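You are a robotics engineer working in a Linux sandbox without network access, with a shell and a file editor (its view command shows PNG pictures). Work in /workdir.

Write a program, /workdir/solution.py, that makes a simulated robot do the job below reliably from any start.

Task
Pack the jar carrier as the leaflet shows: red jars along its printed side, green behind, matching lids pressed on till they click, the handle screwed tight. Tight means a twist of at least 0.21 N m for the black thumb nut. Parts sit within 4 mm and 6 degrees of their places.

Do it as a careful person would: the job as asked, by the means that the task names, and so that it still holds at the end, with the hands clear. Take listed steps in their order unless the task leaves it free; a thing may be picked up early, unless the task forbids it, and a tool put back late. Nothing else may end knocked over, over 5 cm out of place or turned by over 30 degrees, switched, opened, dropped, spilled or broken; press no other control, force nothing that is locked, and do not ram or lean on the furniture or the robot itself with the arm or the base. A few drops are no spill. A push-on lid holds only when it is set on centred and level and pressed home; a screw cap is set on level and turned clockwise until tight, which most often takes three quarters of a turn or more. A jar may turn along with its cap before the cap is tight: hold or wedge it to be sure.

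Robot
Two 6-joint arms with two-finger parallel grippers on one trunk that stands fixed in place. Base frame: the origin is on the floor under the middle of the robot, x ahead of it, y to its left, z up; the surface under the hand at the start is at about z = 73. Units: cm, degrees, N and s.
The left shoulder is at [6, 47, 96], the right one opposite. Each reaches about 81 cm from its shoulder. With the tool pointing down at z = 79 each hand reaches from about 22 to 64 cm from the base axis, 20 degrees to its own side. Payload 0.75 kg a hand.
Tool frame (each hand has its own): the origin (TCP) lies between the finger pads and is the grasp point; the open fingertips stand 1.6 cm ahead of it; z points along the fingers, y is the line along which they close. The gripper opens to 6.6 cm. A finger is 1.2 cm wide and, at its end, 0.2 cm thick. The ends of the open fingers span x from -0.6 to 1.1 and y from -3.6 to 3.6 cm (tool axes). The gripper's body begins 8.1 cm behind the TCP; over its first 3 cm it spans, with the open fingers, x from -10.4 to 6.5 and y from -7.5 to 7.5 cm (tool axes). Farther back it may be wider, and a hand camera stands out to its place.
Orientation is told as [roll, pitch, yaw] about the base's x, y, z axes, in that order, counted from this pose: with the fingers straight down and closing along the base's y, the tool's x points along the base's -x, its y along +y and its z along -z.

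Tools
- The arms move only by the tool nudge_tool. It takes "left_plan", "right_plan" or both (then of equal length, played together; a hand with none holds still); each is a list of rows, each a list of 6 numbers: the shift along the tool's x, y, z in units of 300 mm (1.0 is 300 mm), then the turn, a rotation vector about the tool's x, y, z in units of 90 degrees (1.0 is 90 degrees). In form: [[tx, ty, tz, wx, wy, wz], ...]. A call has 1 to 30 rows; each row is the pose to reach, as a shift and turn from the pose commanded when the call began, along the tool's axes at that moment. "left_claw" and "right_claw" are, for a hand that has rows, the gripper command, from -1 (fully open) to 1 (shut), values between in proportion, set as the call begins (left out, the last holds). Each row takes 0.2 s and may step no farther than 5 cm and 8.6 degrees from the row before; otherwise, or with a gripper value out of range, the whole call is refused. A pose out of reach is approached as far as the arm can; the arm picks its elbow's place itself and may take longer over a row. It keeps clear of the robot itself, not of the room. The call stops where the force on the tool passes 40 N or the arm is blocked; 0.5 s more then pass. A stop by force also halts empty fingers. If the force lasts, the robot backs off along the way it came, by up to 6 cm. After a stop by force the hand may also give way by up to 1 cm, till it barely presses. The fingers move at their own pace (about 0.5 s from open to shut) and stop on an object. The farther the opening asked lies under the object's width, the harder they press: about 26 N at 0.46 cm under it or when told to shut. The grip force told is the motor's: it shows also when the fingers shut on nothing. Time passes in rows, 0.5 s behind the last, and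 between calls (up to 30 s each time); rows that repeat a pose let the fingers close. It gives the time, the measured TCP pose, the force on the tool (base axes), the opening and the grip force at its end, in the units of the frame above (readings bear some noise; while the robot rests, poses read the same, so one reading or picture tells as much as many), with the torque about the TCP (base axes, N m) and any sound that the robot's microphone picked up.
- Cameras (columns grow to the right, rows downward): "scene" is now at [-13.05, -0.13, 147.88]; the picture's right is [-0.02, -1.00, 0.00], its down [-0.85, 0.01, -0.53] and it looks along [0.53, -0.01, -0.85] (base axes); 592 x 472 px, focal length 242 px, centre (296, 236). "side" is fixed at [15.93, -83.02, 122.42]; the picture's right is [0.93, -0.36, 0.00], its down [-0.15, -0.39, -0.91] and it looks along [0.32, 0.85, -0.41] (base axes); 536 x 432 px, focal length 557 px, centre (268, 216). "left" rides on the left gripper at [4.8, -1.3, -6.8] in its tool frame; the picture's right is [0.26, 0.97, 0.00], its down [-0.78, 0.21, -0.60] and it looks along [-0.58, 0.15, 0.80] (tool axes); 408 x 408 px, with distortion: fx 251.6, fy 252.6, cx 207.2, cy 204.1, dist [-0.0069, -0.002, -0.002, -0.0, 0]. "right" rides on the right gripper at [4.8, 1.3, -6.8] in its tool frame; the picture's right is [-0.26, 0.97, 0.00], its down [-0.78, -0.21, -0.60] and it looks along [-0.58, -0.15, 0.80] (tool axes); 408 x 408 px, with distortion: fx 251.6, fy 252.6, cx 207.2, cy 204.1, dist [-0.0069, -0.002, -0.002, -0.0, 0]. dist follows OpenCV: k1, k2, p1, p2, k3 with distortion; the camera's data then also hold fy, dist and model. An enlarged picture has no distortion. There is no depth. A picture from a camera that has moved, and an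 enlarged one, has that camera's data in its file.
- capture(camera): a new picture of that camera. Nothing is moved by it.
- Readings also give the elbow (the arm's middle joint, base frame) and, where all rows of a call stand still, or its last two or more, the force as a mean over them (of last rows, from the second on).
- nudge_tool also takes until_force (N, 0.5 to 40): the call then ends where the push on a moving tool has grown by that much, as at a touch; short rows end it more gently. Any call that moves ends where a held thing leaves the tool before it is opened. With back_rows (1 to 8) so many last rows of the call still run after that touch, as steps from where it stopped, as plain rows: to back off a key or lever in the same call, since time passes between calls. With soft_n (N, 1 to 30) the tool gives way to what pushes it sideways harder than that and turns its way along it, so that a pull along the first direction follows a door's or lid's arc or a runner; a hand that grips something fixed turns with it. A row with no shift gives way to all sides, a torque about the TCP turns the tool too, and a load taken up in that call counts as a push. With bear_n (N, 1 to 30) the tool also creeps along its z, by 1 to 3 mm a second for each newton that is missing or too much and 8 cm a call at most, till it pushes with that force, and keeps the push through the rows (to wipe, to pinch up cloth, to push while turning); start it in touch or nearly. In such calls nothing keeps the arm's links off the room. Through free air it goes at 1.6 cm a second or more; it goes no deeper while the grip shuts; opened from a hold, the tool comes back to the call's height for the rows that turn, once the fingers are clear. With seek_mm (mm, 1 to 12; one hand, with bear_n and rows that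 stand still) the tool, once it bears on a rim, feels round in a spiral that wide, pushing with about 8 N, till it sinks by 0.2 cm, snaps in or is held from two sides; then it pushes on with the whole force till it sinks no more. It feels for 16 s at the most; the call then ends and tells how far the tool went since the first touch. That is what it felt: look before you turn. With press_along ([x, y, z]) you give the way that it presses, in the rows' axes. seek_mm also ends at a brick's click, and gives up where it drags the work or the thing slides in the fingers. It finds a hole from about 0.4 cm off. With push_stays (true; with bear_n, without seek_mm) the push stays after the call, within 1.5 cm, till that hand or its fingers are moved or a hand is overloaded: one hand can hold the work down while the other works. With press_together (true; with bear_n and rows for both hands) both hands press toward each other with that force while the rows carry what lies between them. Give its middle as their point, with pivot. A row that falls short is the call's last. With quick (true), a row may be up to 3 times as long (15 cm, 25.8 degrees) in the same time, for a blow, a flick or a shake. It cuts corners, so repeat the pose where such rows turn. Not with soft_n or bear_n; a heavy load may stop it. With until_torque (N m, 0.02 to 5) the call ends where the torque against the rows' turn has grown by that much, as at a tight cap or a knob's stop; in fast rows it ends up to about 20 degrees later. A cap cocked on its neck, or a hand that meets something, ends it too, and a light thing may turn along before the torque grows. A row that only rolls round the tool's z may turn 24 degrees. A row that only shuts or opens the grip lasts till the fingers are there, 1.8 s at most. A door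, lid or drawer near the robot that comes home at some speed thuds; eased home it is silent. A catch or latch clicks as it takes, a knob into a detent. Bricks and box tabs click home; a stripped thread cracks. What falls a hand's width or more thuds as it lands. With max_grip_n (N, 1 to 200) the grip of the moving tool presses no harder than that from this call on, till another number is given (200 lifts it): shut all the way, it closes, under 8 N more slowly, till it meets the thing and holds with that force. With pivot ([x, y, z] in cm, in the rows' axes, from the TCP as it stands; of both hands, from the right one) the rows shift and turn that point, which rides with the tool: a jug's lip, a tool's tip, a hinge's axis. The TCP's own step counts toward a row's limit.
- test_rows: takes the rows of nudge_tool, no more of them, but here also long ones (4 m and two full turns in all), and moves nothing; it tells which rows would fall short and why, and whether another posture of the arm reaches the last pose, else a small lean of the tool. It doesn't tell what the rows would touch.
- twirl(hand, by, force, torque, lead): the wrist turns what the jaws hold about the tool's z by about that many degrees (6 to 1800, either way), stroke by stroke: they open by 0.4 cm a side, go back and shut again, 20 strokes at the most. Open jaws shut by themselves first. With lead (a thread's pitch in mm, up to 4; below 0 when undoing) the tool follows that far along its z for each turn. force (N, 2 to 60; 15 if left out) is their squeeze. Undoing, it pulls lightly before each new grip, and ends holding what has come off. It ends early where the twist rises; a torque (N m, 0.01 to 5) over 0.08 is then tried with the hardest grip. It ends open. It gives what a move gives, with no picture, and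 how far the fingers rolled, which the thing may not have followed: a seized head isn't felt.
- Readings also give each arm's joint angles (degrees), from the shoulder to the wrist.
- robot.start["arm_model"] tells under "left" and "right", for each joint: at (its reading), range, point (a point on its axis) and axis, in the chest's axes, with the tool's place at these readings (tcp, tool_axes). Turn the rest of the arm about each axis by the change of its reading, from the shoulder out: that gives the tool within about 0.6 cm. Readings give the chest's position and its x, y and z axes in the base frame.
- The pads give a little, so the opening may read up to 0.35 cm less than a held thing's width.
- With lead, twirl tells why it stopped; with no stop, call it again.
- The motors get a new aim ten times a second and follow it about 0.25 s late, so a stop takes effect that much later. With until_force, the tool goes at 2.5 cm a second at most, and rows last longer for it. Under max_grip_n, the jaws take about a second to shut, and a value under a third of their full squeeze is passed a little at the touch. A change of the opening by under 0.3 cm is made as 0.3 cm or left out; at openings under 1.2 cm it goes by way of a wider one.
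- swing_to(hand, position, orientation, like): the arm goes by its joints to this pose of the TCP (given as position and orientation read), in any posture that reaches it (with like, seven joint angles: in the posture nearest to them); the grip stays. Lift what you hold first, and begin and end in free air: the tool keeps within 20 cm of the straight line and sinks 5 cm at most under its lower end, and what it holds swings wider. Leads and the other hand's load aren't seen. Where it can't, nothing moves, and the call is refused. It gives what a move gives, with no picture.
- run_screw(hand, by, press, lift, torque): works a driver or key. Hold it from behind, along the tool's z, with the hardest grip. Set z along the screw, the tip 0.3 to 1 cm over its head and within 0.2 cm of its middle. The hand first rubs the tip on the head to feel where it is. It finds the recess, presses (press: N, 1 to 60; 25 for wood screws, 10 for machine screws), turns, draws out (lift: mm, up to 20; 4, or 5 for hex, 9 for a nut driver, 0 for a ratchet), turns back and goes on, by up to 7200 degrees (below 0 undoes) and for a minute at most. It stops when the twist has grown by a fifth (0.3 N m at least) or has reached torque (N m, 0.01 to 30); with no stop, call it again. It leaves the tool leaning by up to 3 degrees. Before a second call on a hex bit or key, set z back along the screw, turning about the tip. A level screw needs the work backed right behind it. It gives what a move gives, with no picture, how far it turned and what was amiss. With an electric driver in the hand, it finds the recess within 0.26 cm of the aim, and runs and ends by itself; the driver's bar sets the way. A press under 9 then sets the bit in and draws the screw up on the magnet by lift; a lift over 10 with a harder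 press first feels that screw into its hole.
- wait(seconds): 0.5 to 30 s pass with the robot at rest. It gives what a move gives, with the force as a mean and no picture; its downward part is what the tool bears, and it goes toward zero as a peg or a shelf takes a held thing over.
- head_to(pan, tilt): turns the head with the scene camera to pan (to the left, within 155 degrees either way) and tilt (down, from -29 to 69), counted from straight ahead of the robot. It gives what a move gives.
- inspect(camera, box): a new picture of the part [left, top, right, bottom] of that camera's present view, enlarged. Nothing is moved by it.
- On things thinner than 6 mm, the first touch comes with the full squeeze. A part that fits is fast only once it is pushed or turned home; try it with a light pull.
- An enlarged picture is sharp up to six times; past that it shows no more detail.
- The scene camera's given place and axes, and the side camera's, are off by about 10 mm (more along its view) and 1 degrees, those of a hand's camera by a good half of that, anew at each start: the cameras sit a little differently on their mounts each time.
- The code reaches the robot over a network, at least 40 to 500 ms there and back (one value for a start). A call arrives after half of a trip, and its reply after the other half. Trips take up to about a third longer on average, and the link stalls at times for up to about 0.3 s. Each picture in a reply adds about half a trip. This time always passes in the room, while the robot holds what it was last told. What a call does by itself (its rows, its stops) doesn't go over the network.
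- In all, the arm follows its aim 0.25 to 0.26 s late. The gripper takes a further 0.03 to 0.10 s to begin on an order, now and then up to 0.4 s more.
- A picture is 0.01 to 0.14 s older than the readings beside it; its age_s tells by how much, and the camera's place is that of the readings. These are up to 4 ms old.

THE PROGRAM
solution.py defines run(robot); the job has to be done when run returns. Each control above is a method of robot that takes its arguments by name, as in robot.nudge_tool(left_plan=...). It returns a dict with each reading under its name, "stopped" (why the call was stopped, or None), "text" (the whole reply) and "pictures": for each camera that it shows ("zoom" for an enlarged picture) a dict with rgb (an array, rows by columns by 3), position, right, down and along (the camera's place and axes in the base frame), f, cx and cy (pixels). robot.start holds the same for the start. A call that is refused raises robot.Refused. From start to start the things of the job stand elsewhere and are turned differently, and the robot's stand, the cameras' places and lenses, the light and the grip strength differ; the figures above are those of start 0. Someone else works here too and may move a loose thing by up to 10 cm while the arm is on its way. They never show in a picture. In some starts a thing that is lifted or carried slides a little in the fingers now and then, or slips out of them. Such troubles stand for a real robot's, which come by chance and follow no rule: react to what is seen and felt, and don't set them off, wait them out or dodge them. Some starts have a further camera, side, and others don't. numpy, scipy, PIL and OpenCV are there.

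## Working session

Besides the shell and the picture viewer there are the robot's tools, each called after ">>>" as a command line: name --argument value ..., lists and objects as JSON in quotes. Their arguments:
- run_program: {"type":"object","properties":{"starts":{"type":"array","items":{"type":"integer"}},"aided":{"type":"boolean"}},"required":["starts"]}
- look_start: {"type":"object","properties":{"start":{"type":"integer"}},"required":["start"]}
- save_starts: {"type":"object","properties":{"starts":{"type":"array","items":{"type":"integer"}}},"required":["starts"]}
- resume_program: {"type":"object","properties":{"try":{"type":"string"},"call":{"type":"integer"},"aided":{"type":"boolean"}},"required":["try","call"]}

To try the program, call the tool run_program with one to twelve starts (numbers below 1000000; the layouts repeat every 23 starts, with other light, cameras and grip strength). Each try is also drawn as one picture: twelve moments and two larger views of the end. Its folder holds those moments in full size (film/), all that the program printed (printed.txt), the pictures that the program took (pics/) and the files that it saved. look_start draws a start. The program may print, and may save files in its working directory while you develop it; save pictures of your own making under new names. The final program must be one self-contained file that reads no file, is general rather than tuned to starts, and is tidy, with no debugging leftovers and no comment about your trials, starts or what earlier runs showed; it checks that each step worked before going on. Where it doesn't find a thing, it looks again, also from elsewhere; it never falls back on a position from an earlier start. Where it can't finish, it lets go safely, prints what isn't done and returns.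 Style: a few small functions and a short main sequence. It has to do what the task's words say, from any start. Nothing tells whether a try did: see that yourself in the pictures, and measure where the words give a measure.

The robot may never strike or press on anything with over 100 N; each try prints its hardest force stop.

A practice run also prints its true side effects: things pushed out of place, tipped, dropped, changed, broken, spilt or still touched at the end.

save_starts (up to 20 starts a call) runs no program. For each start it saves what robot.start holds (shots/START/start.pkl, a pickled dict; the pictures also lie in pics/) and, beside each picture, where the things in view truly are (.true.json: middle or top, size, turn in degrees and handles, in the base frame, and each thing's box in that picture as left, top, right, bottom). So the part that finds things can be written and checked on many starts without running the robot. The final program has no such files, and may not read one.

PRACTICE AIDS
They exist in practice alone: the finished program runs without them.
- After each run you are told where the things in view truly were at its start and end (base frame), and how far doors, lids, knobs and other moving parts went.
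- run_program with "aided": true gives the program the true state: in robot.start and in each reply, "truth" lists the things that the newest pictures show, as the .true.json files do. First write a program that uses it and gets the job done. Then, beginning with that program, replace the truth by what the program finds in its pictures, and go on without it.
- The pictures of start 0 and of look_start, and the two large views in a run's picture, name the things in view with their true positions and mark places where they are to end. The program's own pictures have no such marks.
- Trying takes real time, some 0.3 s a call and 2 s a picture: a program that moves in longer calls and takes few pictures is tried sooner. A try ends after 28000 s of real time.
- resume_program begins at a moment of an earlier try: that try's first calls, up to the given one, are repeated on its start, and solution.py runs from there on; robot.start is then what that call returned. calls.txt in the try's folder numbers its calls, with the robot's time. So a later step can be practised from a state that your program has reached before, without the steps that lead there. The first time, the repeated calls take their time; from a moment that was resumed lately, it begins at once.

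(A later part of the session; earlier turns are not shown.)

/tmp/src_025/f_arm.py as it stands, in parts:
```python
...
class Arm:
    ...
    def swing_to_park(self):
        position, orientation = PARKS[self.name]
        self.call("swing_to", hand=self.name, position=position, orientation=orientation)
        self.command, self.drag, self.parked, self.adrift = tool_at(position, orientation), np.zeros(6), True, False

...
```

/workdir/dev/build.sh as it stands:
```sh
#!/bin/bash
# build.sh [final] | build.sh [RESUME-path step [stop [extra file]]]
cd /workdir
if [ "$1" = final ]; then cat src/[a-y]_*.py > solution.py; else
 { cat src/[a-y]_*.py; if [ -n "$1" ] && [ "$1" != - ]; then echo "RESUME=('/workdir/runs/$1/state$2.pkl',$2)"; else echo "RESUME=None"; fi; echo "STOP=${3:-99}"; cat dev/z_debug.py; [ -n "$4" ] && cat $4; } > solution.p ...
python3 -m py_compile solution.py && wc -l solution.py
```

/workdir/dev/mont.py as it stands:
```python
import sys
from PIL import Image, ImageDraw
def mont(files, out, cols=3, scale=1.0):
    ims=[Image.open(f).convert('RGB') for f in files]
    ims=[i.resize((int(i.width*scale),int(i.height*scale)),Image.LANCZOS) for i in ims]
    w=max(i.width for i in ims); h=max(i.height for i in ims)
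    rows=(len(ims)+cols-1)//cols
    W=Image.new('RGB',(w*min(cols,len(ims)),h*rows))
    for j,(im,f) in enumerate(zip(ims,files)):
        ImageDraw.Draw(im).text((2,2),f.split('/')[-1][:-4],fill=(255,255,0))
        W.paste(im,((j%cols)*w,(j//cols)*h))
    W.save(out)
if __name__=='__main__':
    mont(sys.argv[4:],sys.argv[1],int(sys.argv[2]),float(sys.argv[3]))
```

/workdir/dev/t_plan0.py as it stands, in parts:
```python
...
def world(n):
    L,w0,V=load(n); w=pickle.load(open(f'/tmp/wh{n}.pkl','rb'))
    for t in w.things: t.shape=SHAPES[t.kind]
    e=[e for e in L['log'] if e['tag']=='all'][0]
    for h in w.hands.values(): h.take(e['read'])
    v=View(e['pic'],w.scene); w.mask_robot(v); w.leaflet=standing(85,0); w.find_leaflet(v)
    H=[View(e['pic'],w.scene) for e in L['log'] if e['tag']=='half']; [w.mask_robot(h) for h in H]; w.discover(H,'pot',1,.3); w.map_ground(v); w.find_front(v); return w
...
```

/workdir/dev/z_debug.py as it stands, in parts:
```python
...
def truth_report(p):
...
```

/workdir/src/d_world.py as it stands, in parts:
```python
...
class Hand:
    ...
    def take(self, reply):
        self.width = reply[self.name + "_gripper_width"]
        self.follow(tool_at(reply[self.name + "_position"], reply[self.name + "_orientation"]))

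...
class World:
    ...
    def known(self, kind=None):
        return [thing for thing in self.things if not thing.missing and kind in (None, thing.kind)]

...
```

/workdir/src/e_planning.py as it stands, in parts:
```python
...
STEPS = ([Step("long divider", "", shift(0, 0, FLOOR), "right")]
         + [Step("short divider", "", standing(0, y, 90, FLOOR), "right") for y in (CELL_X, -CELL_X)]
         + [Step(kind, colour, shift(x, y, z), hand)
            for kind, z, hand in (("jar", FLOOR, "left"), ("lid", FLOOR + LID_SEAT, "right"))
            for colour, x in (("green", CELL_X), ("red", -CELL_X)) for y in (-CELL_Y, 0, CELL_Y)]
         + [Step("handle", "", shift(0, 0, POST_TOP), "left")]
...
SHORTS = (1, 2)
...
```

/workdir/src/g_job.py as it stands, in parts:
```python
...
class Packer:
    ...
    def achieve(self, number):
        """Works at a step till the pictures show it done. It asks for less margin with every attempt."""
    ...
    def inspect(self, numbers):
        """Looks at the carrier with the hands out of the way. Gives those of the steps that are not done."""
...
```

View /tmp/m.png

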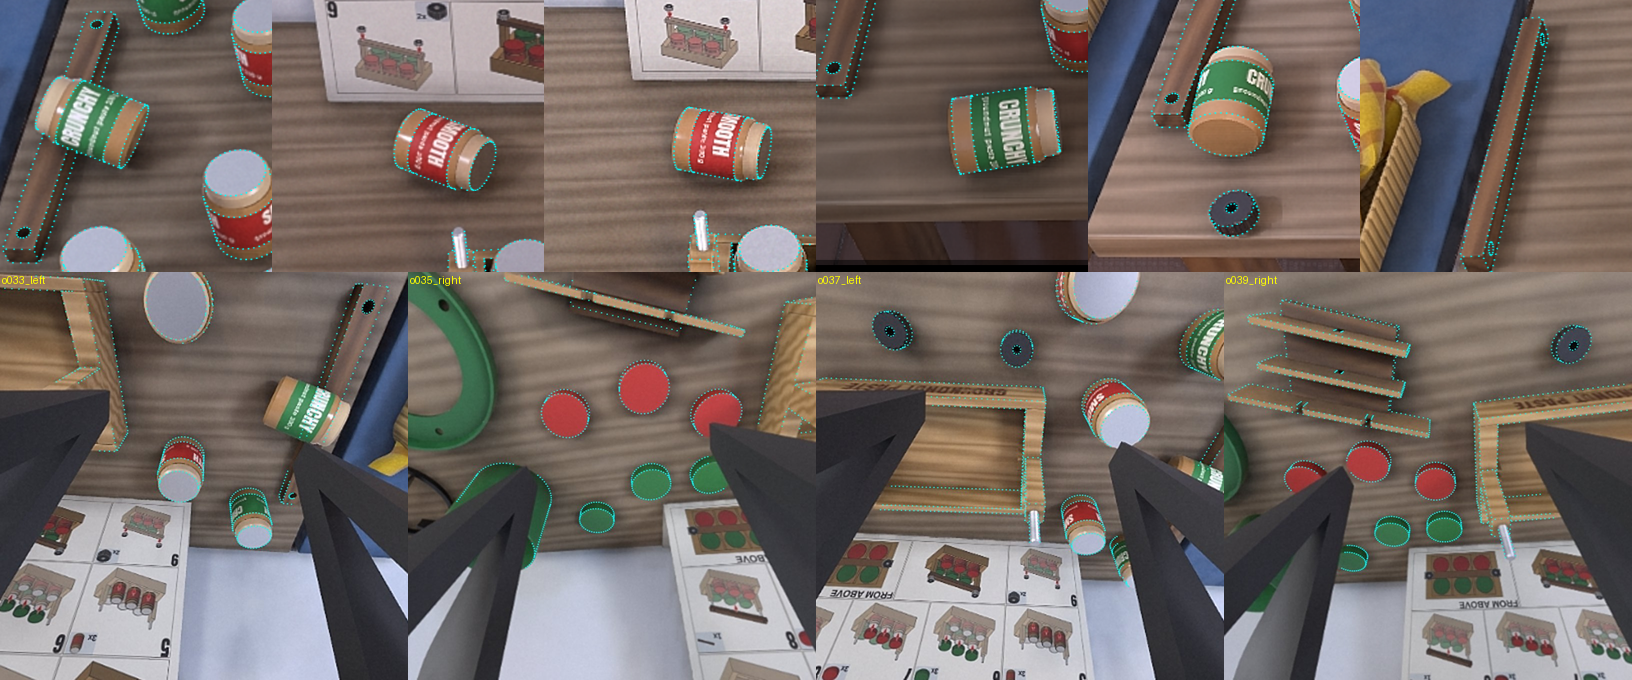

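```bash
cd /workdir && export OMP_NUM_THREADS=1 OPENBLAS_NUM_THREADS=1 && dev/build.sh - 0 99 && timeout 500 python3 dev/smoke.py 9 150 300 | tail -4; dev/build.sh - 0 99 dev/x_topple.py
```

```text
2377 solution.py
Looking again: the held thing left the tool
Looking again: the held thing left the tool
The carrier is packed.
calls 500 sim 494.0 real 55
2404 solution.py
```

>>> run_program --starts '[7,9,12,4]' --aided true

```text
start 7: the program ran to its end; ended at 141 s after 64 calls; force stops 0; side effects: none; picture: runs/027_start7/film.png
truly, at the start (base frame, cm): jar carrier middle [57.1, -2.3, 80.5], turned -88.0 degrees; long divider middle [45.4, -25.5, 75.4], turned -64.0 degrees; short divider middle [39.1, -28.7, 75.4], turned -64.0 degrees; short divider middle [42.2, -27.1, 75.4], turned -64.0 degrees; smooth paste jar middle [41.1, 16.0, 76.4], turned 0.0 degrees; smooth paste jar middle [51.7, 15.1, 76.4], turned -59.0 degrees; smooth paste jar middle [60.2, 14.6, 76.4], turned 16.0 degrees; crunchy paste jar middle [37.0, 23.1, 76.4], turned -78.0 degrees; crunchy paste jar middle [47.9, 25.6, 76.4], turned -75.0 degrees; crunchy paste jar middle [57.5, 25.3, 76.4], turned -118.0 degrees; carrier handle middle [53.0, 31.5, 73.8], turned 0.0 degrees; red jar lid middle [54.0, -18.3, 73.7], turned -90.0 degrees; red jar lid middle [54.0, -26.6, 73.7], turned -90.0 degrees; red jar lid middle [54.2, -36.6, 73.7], turned -88.0 degrees; green jar lid middle [62.5, -18.3, 73.7], turned -90.0 degrees; green jar lid middle [69.7, -28.7, 73.7], turned -98.0 degrees
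truly, at the end (base frame, cm): jar carrier middle [57.1, -2.3, 80.5], turned -88.0 degrees; long divider middle [45.4, -25.5, 75.4], turned -64.0 degrees; short divider middle [39.1, -28.7, 75.4], turned -64.0 degrees; short divider middle [42.2, -27.1, 75.4], turned -64.0 degrees; smooth paste jar middle [41.1, 16.0, 76.4], turned 0.0 degrees; smooth paste jar middle [51.7, 15.1, 76.4], turned -59.0 degrees; smooth paste jar middle [60.2, 14.6, 76.4], turned 16.0 degrees; crunchy paste jar middle [35.3, 30.9, 76.4], turned 79.0 degrees; crunchy paste jar middle [43.0, 24.9, 76.4], turned -73.0 degrees; crunchy paste jar middle [57.5, 25.3, 76.4], turned -118.0 degrees; carrier handle middle [53.0, 31.5, 73.8], turned 0.0 degrees; red jar lid middle [54.0, -18.3, 73.7], turned -90.0 degrees; red jar lid middle [54.0, -26.6, 73.7], turned -90.0 degrees; red jar lid middle [54.2, -36.6, 73.7], turned -88.0 degrees; green jar lid middle [62.5, -18.3, 73.7], turned -90.0 degrees; green jar lid middle [69.7, -28.7, 73.7], turned -98.0 degrees
trial 0 toppled 1 lacking [] [[32.0, 20.0]]
the green jar is not where it was
trial 0 toppled 1 lacking [] [[31.0, 20.0]]
trial 0 toppled 0 lacking [] []
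trial 1 toppled 0 lacking [] []
calls 64 sim 139.8 real 208

start 9: the program ran to its end; ended at 297 s after 155 calls; force stops 0; side effects: none; picture: runs/027_start9/film.png
truly, at the start (base frame, cm): jar carrier middle [52.0, 5.2, 80.5], turned -90.0 degrees; long divider middle [42.6, -22.9, 75.4], turned -98.0 degrees; short divider middle [35.6, -21.9, 75.4], turned -98.0 degrees; short divider middle [39.1, -22.4, 75.4], turned -98.0 degrees; smooth paste jar middle [38.3, 22.0, 76.4], turned -118.0 degrees; smooth paste jar middle [53.6, 21.5, 76.4], turned -80.0 degrees; smooth paste jar middle [60.8, 20.8, 76.4], turned -92.0 degrees; crunchy paste jar middle [43.9, 30.7, 76.4], turned -104.0 degrees; crunchy paste jar middle [52.8, 30.9, 76.4], turned -97.0 degrees; crunchy paste jar middle [63.1, 29.1, 76.4], turned -94.0 degrees; carrier handle middle [53.0, 36.5, 73.8], turned 0.0 degrees; red jar lid middle [50.5, -12.6, 73.7], turned -76.0 degrees; red jar lid middle [55.6, -21.1, 73.7], turned -90.0 degrees; red jar lid middle [51.6, -31.6, 73.7], turned -69.0 degrees; green jar lid middle [61.7, -12.7, 73.7], turned -110.0 degrees; green jar lid middle [62.5, -21.4, 73.7], turned -91.0 degrees
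truly, at the end (base frame, cm): jar carrier middle [52.0, 5.2, 80.5], turned -90.0 degrees; long divider middle [42.6, -22.9, 75.4], turned -98.0 degrees; short divider middle [35.6, -21.9, 75.4], turned -98.0 degrees; short divider middle [39.1, -22.4, 75.4], turned -98.0 degrees; smooth paste jar middle [38.3, 22.0, 76.4], turned -118.0 degrees; smooth paste jar middle [53.6, 21.5, 76.4], turned -80.0 degrees; smooth paste jar middle [38.4, -9.8, 76.4], turned -53.0 degrees; crunchy paste jar middle [44.0, 30.7, 76.4], turned -104.0 degrees; crunchy paste jar middle [52.8, 30.9, 76.4], turned -97.0 degrees; crunchy paste jar middle [36.4, 3.9, 76.4], turned -45.0 degrees; carrier handle middle [53.0, 36.5, 73.8], turned 0.0 degrees; red jar lid middle [50.5, -12.6, 73.7], turned -76.0 degrees; red jar lid middle [55.6, -21.1, 73.7], turned -90.0 degrees; red jar lid middle [51.6, -31.6, 73.7], turned -69.0 degrees; green jar lid middle [61.7, -12.7, 73.7], turned -110.0 degrees; green jar lid middle [62.5, -21.4, 73.7], turned -91.0 degrees
trial 0 toppled 1 lacking [] [[62.0, 20.0]]
trial 0 toppled 1 lacking [] [[40.0, 11.0]]
trial 0 toppled 0 lacking [] []
trial 1 toppled 1 lacking [] [[35.0, 31.0]]
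trial 1 toppled 0 lacking [] []
calls 155 sim 296.1 real 432

start 12: the program ran to its end; ended at 173 s after 74 calls; force stops 0; side effects: none; picture: runs/027_start12/film.png
truly, at the start (base frame, cm): jar carrier middle [51.9, 2.9, 80.5], turned -88.0 degrees; long divider middle [44.0, -22.9, 75.4], turned -107.0 degrees; short divider middle [37.3, -20.9, 75.4], turned -107.0 degrees; short divider middle [40.7, -21.9, 75.4], turned -107.0 degrees; smooth paste jar middle [45.3, 21.0, 76.4], turned -85.0 degrees; smooth paste jar middle [53.1, 19.8, 76.4], turned -80.0 degrees; smooth paste jar middle [61.0, 21.4, 76.4], turned -82.0 degrees; crunchy paste jar middle [38.7, 29.1, 76.4], turned -95.0 degrees; crunchy paste jar middle [49.6, 30.4, 76.4], turned -78.0 degrees; crunchy paste jar middle [68.1, 30.7, 76.4], turned -86.0 degrees; carrier handle middle [54.8, 36.4, 73.8], turned -1.0 degrees; red jar lid middle [55.2, -13.8, 73.7], turned -86.0 degrees; red jar lid middle [51.5, -21.8, 73.7], turned -97.0 degrees; red jar lid middle [53.6, -30.7, 73.7], turned 137.0 degrees; green jar lid middle [64.0, -13.2, 73.7], turned -83.0 degrees; green jar lid middle [64.4, -21.2, 73.7], turned -83.0 degrees
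truly, at the end (base frame, cm): jar carrier middle [51.9, 2.9, 80.5], turned -88.0 degrees; long divider middle [44.0, -22.9, 75.4], turned -107.0 degrees; short divider middle [37.3, -20.9, 75.4], turned -107.0 degrees; short divider middle [40.7, -21.9, 75.4], turned -107.0 degrees; smooth paste jar middle [45.3, 21.0, 76.4], turned -85.0 degrees; smooth paste jar middle [56.3, 27.4, 76.4], turned -79.0 degrees; smooth paste jar middle [35.4, 16.8, 76.4], turned 95.0 degrees; crunchy paste jar middle [38.7, 29.1, 76.4], turned -95.0 degrees; crunchy paste jar middle [49.6, 30.4, 76.4], turned -78.0 degrees; crunchy paste jar middle [68.1, 30.7, 76.4], turned -86.0 degrees; carrier handle middle [54.8, 36.4, 73.8], turned -1.0 degrees; red jar lid middle [55.2, -13.8, 73.7], turned -86.0 degrees; red jar lid middle [51.5, -21.8, 73.7], turned -97.0 degrees; red jar lid middle [53.6, -30.7, 73.7], turned 137.0 degrees; green jar lid middle [64.0, -13.2, 73.7], turned -83.0 degrees; green jar lid middle [64.4, -21.2, 73.7], turned -83.0 degrees
trial 0 toppled 0 lacking [] []
trial 1 toppled 1 lacking [] [[62.0, 20.0]]
trial 1 toppled 0 lacking [] []
calls 74 sim 170.9 real 225

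start 4: the program ran to its end; ended at 142 s after 72 calls; force stops 0; side effects: none; picture: runs/027_start4/film.png
truly, at the start (base frame, cm): jar carrier middle [49.9, -0.6, 80.5], turned -84.0 degrees; long divider middle [44.1, -27.9, 75.4], turned -72.0 degrees; short divider middle [37.4, -30.1, 75.4], turned -72.0 degrees; short divider middle [40.7, -29.0, 75.4], turned -72.0 degrees; smooth paste jar middle [36.1, 10.0, 76.4], turned -98.0 degrees; smooth paste jar middle [63.5, 4.5, 76.4], turned -114.0 degrees; smooth paste jar middle [60.7, 17.0, 76.4], turned 175.0 degrees; crunchy paste jar middle [44.8, 20.0, 76.4], turned -86.0 degrees; crunchy paste jar middle [53.0, 23.1, 76.4], turned 61.0 degrees; crunchy paste jar middle [67.4, 25.9, 76.4], turned -80.0 degrees; carrier handle middle [50.6, 31.7, 73.8], turned 0.0 degrees; red jar lid middle [53.6, -18.2, 73.7], turned -64.0 degrees; red jar lid middle [55.6, -27.7, 73.7], turned -86.0 degrees; red jar lid middle [53.4, -35.9, 73.7], turned -94.0 degrees; green jar lid middle [64.2, -13.9, 73.7], turned -94.0 degrees; green jar lid middle [63.7, -27.5, 73.7], turned 110.0 degrees
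truly, at the end (base frame, cm): jar carrier middle [49.9, -0.6, 80.5], turned -84.0 degrees; long divider middle [44.1, -27.9, 75.4], turned -72.0 degrees; short divider middle [37.4, -30.1, 75.4], turned -72.0 degrees; short divider middle [40.7, -29.0, 75.4], turned -72.0 degrees; smooth paste jar middle [36.1, 10.0, 76.4], turned -98.0 degrees; smooth paste jar middle [63.4, 4.6, 76.4], turned -114.0 degrees; smooth paste jar middle [60.7, 17.0, 76.4], turned 175.0 degrees; crunchy paste jar middle [44.8, 20.0, 76.4], turned -86.0 degrees; crunchy paste jar middle [36.1, 26.0, 76.4], turned -43.0 degrees; crunchy paste jar middle [67.4, 25.9, 76.4], turned -80.0 degrees; carrier handle middle [50.6, 31.9, 73.8], turned 1.0 degrees; red jar lid middle [53.6, -18.2, 73.7], turned -64.0 degrees; red jar lid middle [55.6, -27.7, 73.7], turned -86.0 degrees; red jar lid middle [53.4, -35.9, 73.7], turned -94.0 degrees; green jar lid middle [64.2, -13.9, 73.7], turned -94.0 degrees; green jar lid middle [63.7, -27.5, 73.7], turned 110.0 degrees
trial 0 toppled 0 lacking [] []
trial 1 toppled 1 lacking [] [[52.0, 23.0]]
the green jar did not stay where it was put
trial 1 toppled 0 lacking [] []
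calls 72 sim 140.2 real 193
```

```bash
cd /workdir && grep -B12 "did not stay" runs/027_start4/log.txt | cut -c1-190; cat > dev/x_after.py <<'EOF'
def resumed(p, k):
    for a in p.arms.values(): a.hand.take(p.robot.start); a.reply = p.robot.start; a.swing_to_park()
    for t in p.world.known(STEPS[k].kind):
        if not t.packed: t.lost = True
    for number in range(k, 18): p.achieve(number)
EOF
cat > dev/x_inspect.py <<'EOF'
def resumed(p, k):
    for _ in range(2):
        for number in p.inspect(SHORTS): p.achieve(number)
        truth_report(p)
EOF
tail -3 runs/025_start23/calls.txt | cut -c1-100; dev/build.sh 025_start23 15 16 dev/x_after.py
```

```text
  59  114.3  grip l (0,) w 4.94 f 32.6 F [-3.6, 0.4, 3.4]
  59  114.3 PUT_ON_TABLE [35. 25. 73.]
  59  114.3 BRING [35. 25. 73.]
  61  122.7  move l [6, 19, 4] to [34.88 24.8  79.94] lean 48 err [-0.18  0.2  -0.19] 0.7 dq [-0.11  0.41  0.11 -0.06  0.37 -0.27] F [-1.5, 2.3, -0.7] w 4.94
  62  122.7   look#25 scene mean 0.95 n1 green jar -1.00 d[-0.  0.  0.] tilt 0.7 
  63  122.7   look#26 left mean 0.53 n3 green jar 0.16 d[-0. -0.  0.] tilt 0.7 LOW green jar:0.16
  64  127.5  move l [1, 4] to [34.88 24.8  77.94] lean 48 err [-0.03  0.2  -0.03] 0.5 dq [ 0.15  0.05  0.11 -0.12  0.16 -0.26] F [-1.8, 2.2, 0.0] w 4.94
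  64  127.5 RELEASE
  65  129.1  grip l (5.94,) w 5.94 f 0.0 F [-0.9, 2.1, 1.7]
  66  131.5  move l [7] to [34.89 24.96 82.9 ] lean 48 err [-0.04 -0.07  0.08] 0.5 dq [-0.   -0.26  0.03 -0.25 -0.14 -0.04] F [2.0, -2.6, -2.3] w 5.94
  67  131.5   look#27 scene mean 0.96 n2 green jar -1.00 d[ 0. -0.  0.] 
  68  131.5   look#28 left mean 0.63 n3 green jar 0.26 d[ 0.02 -0.01  0.  ] LOW green jar:0.26
  68  131.5 PRINT the green jar did not stay where it was put
633 1116.5 s nudge_tool
634 1116.7 s capture
635 1121.5 s nudge_tool
2382 solution.py
```

>>> resume_program --try "025_start23" --call 635 --aided true

```text
start 23: the program ran to its end; ended at 1266 s after 91 calls; force stops 0; side effects: none; picture: runs/028_start23/film.png
truly, at the start (base frame, cm): jar carrier middle [54.0, -1.0, 80.5], turned -90.0 degrees; long divider middle [46.9, -26.4, 75.4], turned -88.0 degrees; short divider middle [39.9, -26.6, 75.4], turned -88.0 degrees; short divider middle [43.4, -26.5, 75.4], turned -88.0 degrees; smooth paste jar middle [39.7, 14.7, 76.4], turned 81.0 degrees; smooth paste jar middle [49.1, 17.3, 76.4], turned -91.0 degrees; smooth paste jar middle [61.2, 15.3, 76.4], turned -95.0 degrees; crunchy paste jar middle [41.9, 25.0, 76.4], turned -94.0 degrees; crunchy paste jar middle [51.5, 25.4, 76.4], turned -117.0 degrees; crunchy paste jar middle [61.7, 23.0, 76.4], turned 5.0 degrees; carrier handle middle [55.6, 31.7, 73.8], turned -1.0 degrees; red jar lid middle [53.4, -17.6, 73.7], turned -77.0 degrees; red jar lid middle [40.8, -14.7, 73.7], turned -100.0 degrees; red jar lid middle [53.7, -35.2, 73.7], turned -87.0 degrees; green jar lid middle [61.6, -17.0, 73.7], turned -95.0 degrees; green jar lid middle [54.3, -27.2, 73.7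], turned -90.0 degrees
truly, at the end (base frame, cm): jar carrier middle [42.2, -0.9, 80.5], turned -91.0 degrees; long divider middle [42.2, -0.9, 75.6], turned -92.0 degrees; short divider middle [42.1, -4.2, 75.6], turned 178.0 degrees; short divider middle [42.4, 2.5, 75.6], turned 178.0 degrees; smooth paste jar middle [39.2, 5.9, 77.2], turned 170.0 degrees; smooth paste jar middle [39.1, -0.7, 77.2], turned -93.0 degrees; smooth paste jar middle [39.0, -7.4, 77.2], turned -94.0 degrees; crunchy paste jar middle [45.7, 5.6, 77.2], turned -66.0 degrees; crunchy paste jar middle [45.6, -1.1, 77.2], turned -133.0 degrees; crunchy paste jar middle [45.5, -7.7, 77.2], turned -40.0 degrees; carrier handle middle [42.2, -0.9, 85.6], turned -91.0 degrees; red jar lid middle [39.1, -0.7, 80.3], turned -33.0 degrees; red jar lid middle [39.2, 5.9, 80.3], turned 63.0 degrees; red jar lid middle [39.0, -7.4, 80.3], turned -146.0 degrees; green jar lid middle [45.6, -1.1, 80.3], turned -37.0 degrees; green jar lid middle [45.5, -7.7, 80.3], turned -91.0 degrees
Looking again: no loose handle is to be seen
Looking again: the fingers did not close on the handle
SystemError: STOP
calls 622 sim 1265.0 real 223
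```

```bash
cd /workdir && grep -vE "look#.* (left|right) " runs/028_start23/log.txt | cut -c1-170 | head -48; python3 dev/mont.py /tmp/m.png 2 0.7 runs/027_start4/o026_left.jpg runs/027_start4/o028_left.jpg
```

```text
 533 1123.2 STEP 15  handle
 533 1123.2 PRINT Looking again: no loose handle is to be seen
 533 1123.2 CLEAR_HANDS
 533 1123.2 FIND_THINGS
 536 1123.2   look#1 scene mean 0.90 n19 red jar 0.91 d[ 0.   -0.03  0.  ]; green jar 0.88 d[ 0.   -0.03  0.  ]; red jar 0.90 d[-0.   -0.01  0.  ] 
 536 1123.2   look#2 scene mean 0.91 n20 red jar 0.93 d[-0. -0.  0.]; green jar 0.88 d[-0. -0.  0.]; red jar 0.91 d[-0.  0.  0.] 
 536 1123.2 SURVEY lacking []
 536 1123.2 STAND_UP handle
 536 1123.2 DRAG handle
 537 1138.1  move l [7, 2] to [50.81 29.79 78.8 ] lean 0 err [-0.12 -0.03 -0.61] 0.6 dq [-0.08  0.85 -0.24 -0.01 -0.01 -0.25] F [-1.2, 0.1, 1.3] w 6.6
 538 1138.1   look#3 scene mean 0.94 n2 handle 0.90 d[ 0.03  0.02 -0.  ] 
 540 1140.5  move l [1, 2] to [50.83 29.82 77.2 ] lean 0 err [-0.08  0.14 -0.23] 0.7 dq [ 0.05  0.44 -0.31  0.22  0.53  0.16] F [-0.8, 0.1, 1.3] w 6.6
 542 1142.6  move l [1, 2] to [50.75 29.82 76.95] lean 0 err [-0.15  0.12 -0.08] 0.5 dq [ 0.13 -0.01  0.22 -0.17  0.12 -0.18] F [-0.4, 0.4, 1.0] w 6.6
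 543 1144.0  press l 5 err [-0.02  0.09 -0.21] 0.3 dq [ 0.13  0.29 -0.08 -0.12  0.03  0.35] F [-1.1, 0.1, 8.4] T [0.3, 0.17, 0.13] w 6.6
 545 1148.2  move l [7] to [50.94 27.46 79.88] lean 1 err [-0.11 -0.04  0.03] 0.2 dq [-0.1  -0.08  0.1   0.03  0.13 -0.15] F [0.3, 0.2, -1.9] w 6.6
 546 1148.2   look#6 scene mean 0.75 n2 handle 0.69 d[0.56 1.43 0.  ] 
 547 1148.2 PICK handle left at [53.38 32.83] cost 6.4 lean 15 tcp [-0.   -1.11  1.96]
 548 1152.6  move l [2] to [52.27 32.76 78.2 ] lean 15 err [0.06 0.47 0.26] 0.5 dq [ 0.57 -0.45  0.17  0.01  0.31  0.14] F [3.5, -1.1, -1.2] w 3.6
 549 1152.6   look#8 scene mean 0.63 n1 handle 0.63 d[-0.14 -0.08  0.01] 
 551 1156.4  move l [2, 3] to [52.14 32.62 76.64] lean 15 err [-0.21 -0.07 -0.19] 0.4 dq [ 0.02  0.08  0.27 -0.72 -0.1   0.77] F [0.2, 1.1, 1.0] w 3.6
 553 1160.5  move l [7, 2] to [52.14 32.62 76.64] lean 15 err [ 0.01 -0.04 -0.01] 0.2 dq [-0.07  0.02 -0.02  0.11 -0.04 -0.31] F [-2.8, 0.6, 1.6] w 3.6
 555 1164.5  move l [6, 2] to [52.15 32.62 76.64] lean 15 err [-0.01 -0.05 -0.05] 0.4 dq [-0.02 -0.11  0.31 -0.06 -0.51  0.2 ] F [-3.5, 1.9, 0.2] w 3.6
 557 1167.5  move l [4, 2] to [52.15 32.62 76.64] lean 15 err [-0.04  0.1  -0.14] 0.5 dq [ 0.06  0.42 -0.53  0.06  0.72 -0.17] F [-1.3, 1.1, 1.0] w 3.6
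 559 1171.2  move l [3, 3] to [52.16 32.62 74.99] lean 15 err [ 0.07 -0.08  0.09] 0.4 dq [-0.08 -0.09 -0.07  0.09 -0.07 -0.17] F [1.3, 0.0, 1.5] w 3.6
 560 1172.6  grip l (0,) w 1.52 f 33.1 F [0.3, 0.1, 3.6]
 560 1172.6 PRINT Looking again: the fingers did not close on the handle
 560 1172.6 CLEAR_HANDS
 561 1174.0  grip l (2.52,) w 2.51 f 0.1 F [0.5, 1.0, 1.1]
 562 1175.8  move l [5] to [52.14 32.55 78.14] lean 15 err [ 0.01 -0.07 -0.  ] 0.2 dq [-0.13  0.21 -0.39  0.14  0.43 -0.27] F [4.4, -2.2, -2.5] w 2.51
 563 1180.7  move l [2, 8] to [ 30.  38. 100.] lean 40 err [-0.15  0.02  0.32] 1.6 dq [-0.32 -1.49  0.35  0.41 -0.59 -0.07] F [2.1, -0.3, 1.9] w 2.51
 563 1180.7 FIND_THINGS
 566 1180.7   look#14 scene mean 0.89 n20 red jar 0.94 d[-0. -0.  0.]; green jar 0.90 d[-0. -0.  0.]; red jar 0.88 d[-0.  0.  0.] LOW handle:0.48
 566 1180.7   look#15 scene mean 0.91 n20 red jar 0.94 d[-0. -0.  0.]; green jar 0.90 d[-0. -0.  0.]; red jar 0.88 d[-0.  0.  0.] 
 566 1180.7 SURVEY lacking []
 566 1180.7 STAND_UP handle
 566 1180.7 DRAG handle
 567 1195.5  move l [8, 2] to [51.18 28.74 78.8 ] lean 0 err [ 0.03  0.21 -0.36] 0.4 dq [ 0.33  0.37  0.11 -0.26 -0.38  0.17] F [-0.2, 0.8, 1.6] w 6.6
 568 1195.5   look#16 scene mean 0.96 n2 handle 0.98 d[ 0.04  0.02 -0.  ] 
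 570 1198.1  move l [1, 3] to [51.2  28.77 77.2 ] lean 0 err [-0.16  0.02 -0.38] 0.6 dq [ 0.03  0.52 -0.14 -0.24  0.23  0.2 ] F [-0.8, 0.4, 1.0] w 6.6
 572 1200.4  move l [2, 2] to [51.25 28.77 77.2 ] lean 0 err [ 0.   -0.08  0.14] 0.2 dq [-0.14 -0.21  0.08  0.17 -0.05 -0.35] F [0.3, 0.3, 1.9] w 6.6
 574 1202.5  move l [1, 2] to [51.17 28.77 76.95] lean 0 err [-0.04 -0.15 -0.  ] 0.5 dq [-0.24 -0.18  0.36  0.18 -0.55 -0.12] F [0.4, -0.2, 0.7] w 6.6
 575 1203.9  press l 5 err [-0.14 -0.11 -0.2 ] 0.8 dq [-0.18  0.52 -0.55  0.    0.8   0.08] F [-5.9, 1.5, 6.3] T [0.19, 0.0, 0.07] w 6.6
 577 1208.2  move l [7] to [51.09 26.24 79.28] lean 1 err [ 0.08 -0.15  0.1 ] 0.3 dq [-0.05  0.04 -0.3  -0.18  0.11 -0.09] F [0.0, 0.4, -2.1] w 6.6
 578 1208.2   look#20 scene mean 0.87 n2 handle 0.97 d[ 0.07  0.6  -0.01] 
 579 1208.2 PICK handle left at [55.01 31.22] cost 6.1 lean 15 tcp [-0.   -1.11  1.96]
 580 1211.4  move l [2] to [53.9  31.21 78.17] lean 15 err [-0.04  0.04  0.13] 0.4 dq [ 0.03 -0.08 -0.23 -0.13  0.69  0.26] F [4.0, -0.1, -0.9] w 3.6
 581 1211.4   look#22 scene mean 0.98 n1 handle 0.98 d[-0. -0. -0.] 
 583 1214.6  move l [2, 4] to [53.9  31.21 76.56] lean 15 err [-0.13 -0.01 -0.13] 0.2 dq [-0.04 -0.05  0.46  0.06 -0.53 -0.08] F [1.4, 1.1, 1.3] w 3.6
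```

View /tmp/m.png

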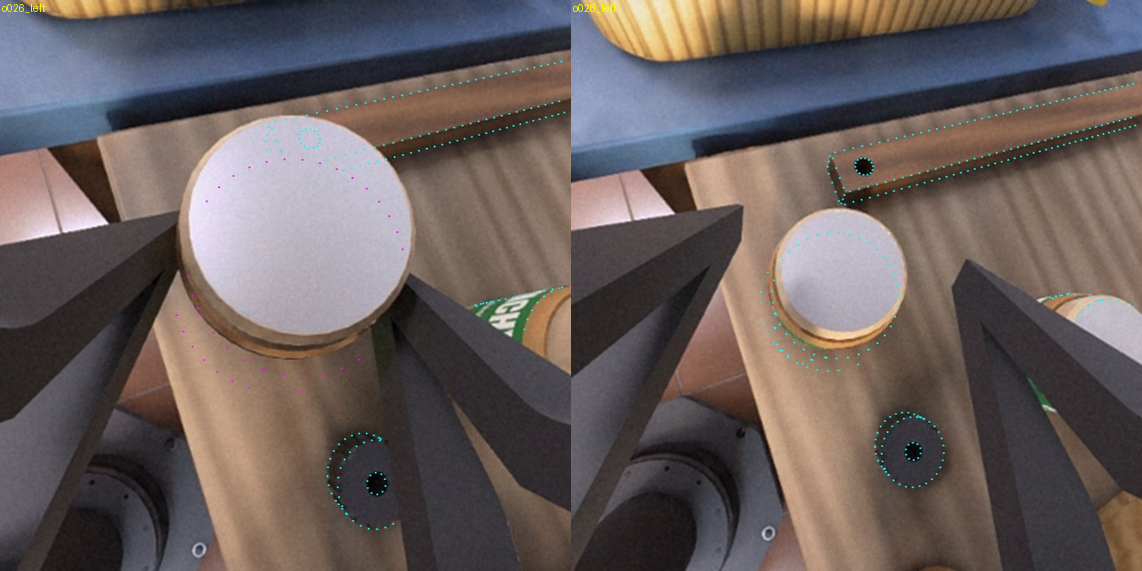

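```bash
cd /workdir; ls; ls src dev runs | head -150; wc -l src/*.py; cat dev/build.sh
```

```text
__pycache__
dev
pics
runs
shots
solution.py
src
start0
dev:
base0.py
base1.py
build.sh
calib0.py
calib1.py
errs.py
finger.py
kin0.py
layouts.py
lib.py
mont.py
par.sh
smoke.py
sub.py
t_detect.py
t_ground.py
t_hand.py
t_leaf.py
t_mount.py
t_plan.py
t_plan0.py
t_pot.py
t_room.py
t_sag.py
t_survey.py
t_upset.py
tools.py
vis0.py
x_after.py
x_inspect.py
x_nut.py
x_sysid.py
x_topple.py
z_debug.py

runs:
002_start0
003_start0
004_start0
005_start0
005_start15
005_start5
006_start5
007_start0
007_start1
007_start2
007_start3
007_start4
007_start5
007_start6
007_start7
007_start8
007_start9
008_start10
008_start11
008_start12
008_start13
008_start14
008_start15
008_start16
008_start17
008_start18
008_start19
009_start10
009_start9
010_start10
010_start3
011_start1
011_start10
011_start3
011_start9
012_start1
012_start10
012_start3
012_start9
013_start0
013_start1
013_start10
013_start2
013_start7
013_start9
014_start0
014_start1
014_start10
014_start2
014_start7
014_start9
015_start10
016_start10
017_start10
018_start10
019_start9
020_start11
020_start12
020_start13
020_start14
020_start15
020_start2
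020_start3
020_start4
020_start5
020_start6
020_start7
020_start8
021_start1
021_start10
021_start11
021_start13
021_start15
021_start16
021_start17
021_start18
021_start19
021_start5
021_start6
021_start8
022_start13
023_start13
024_start13
025_start23
025_start24
025_start26
025_start27
025_start28
025_start33
025_start35
025_start36
025_start37
025_start38
025_start39
025_start40
026_start0
026_start12
026_start16
026_start3
026_start7
026_start9
027_start12
027_start4
027_start7
027_start9
028_start23

src:
a_geometry.py
b_shapes.py
c_vision.py
d_world.py
e_planning.py
   132 src/a_geometry.py
   196 src/b_shapes.py
   312 src/c_vision.py
   426 src/d_world.py
   389 src/e_planning.py
   159 src/f_arm.py
   640 src/g_job.py
  2254 total
#!/bin/bash
# build.sh [final] | build.sh [RESUME-path step [stop [extra file]]]
cd /workdir
if [ "$1" = final ]; then cat src/[a-y]_*.py > solution.py; else
 { cat src/[a-y]_*.py; if [ -n "$1" ] && [ "$1" != - ]; then echo "RESUME=('/workdir/runs/$1/state$2.pkl',$2)"; else echo "RESUME=None"; fi; echo "STOP=${3:-99}"; cat dev/z_debug.py; [ -n "$4" ] && cat $4; } > solution.py; fi
python3 -m py_compile solution.py && wc -l solution.py
```

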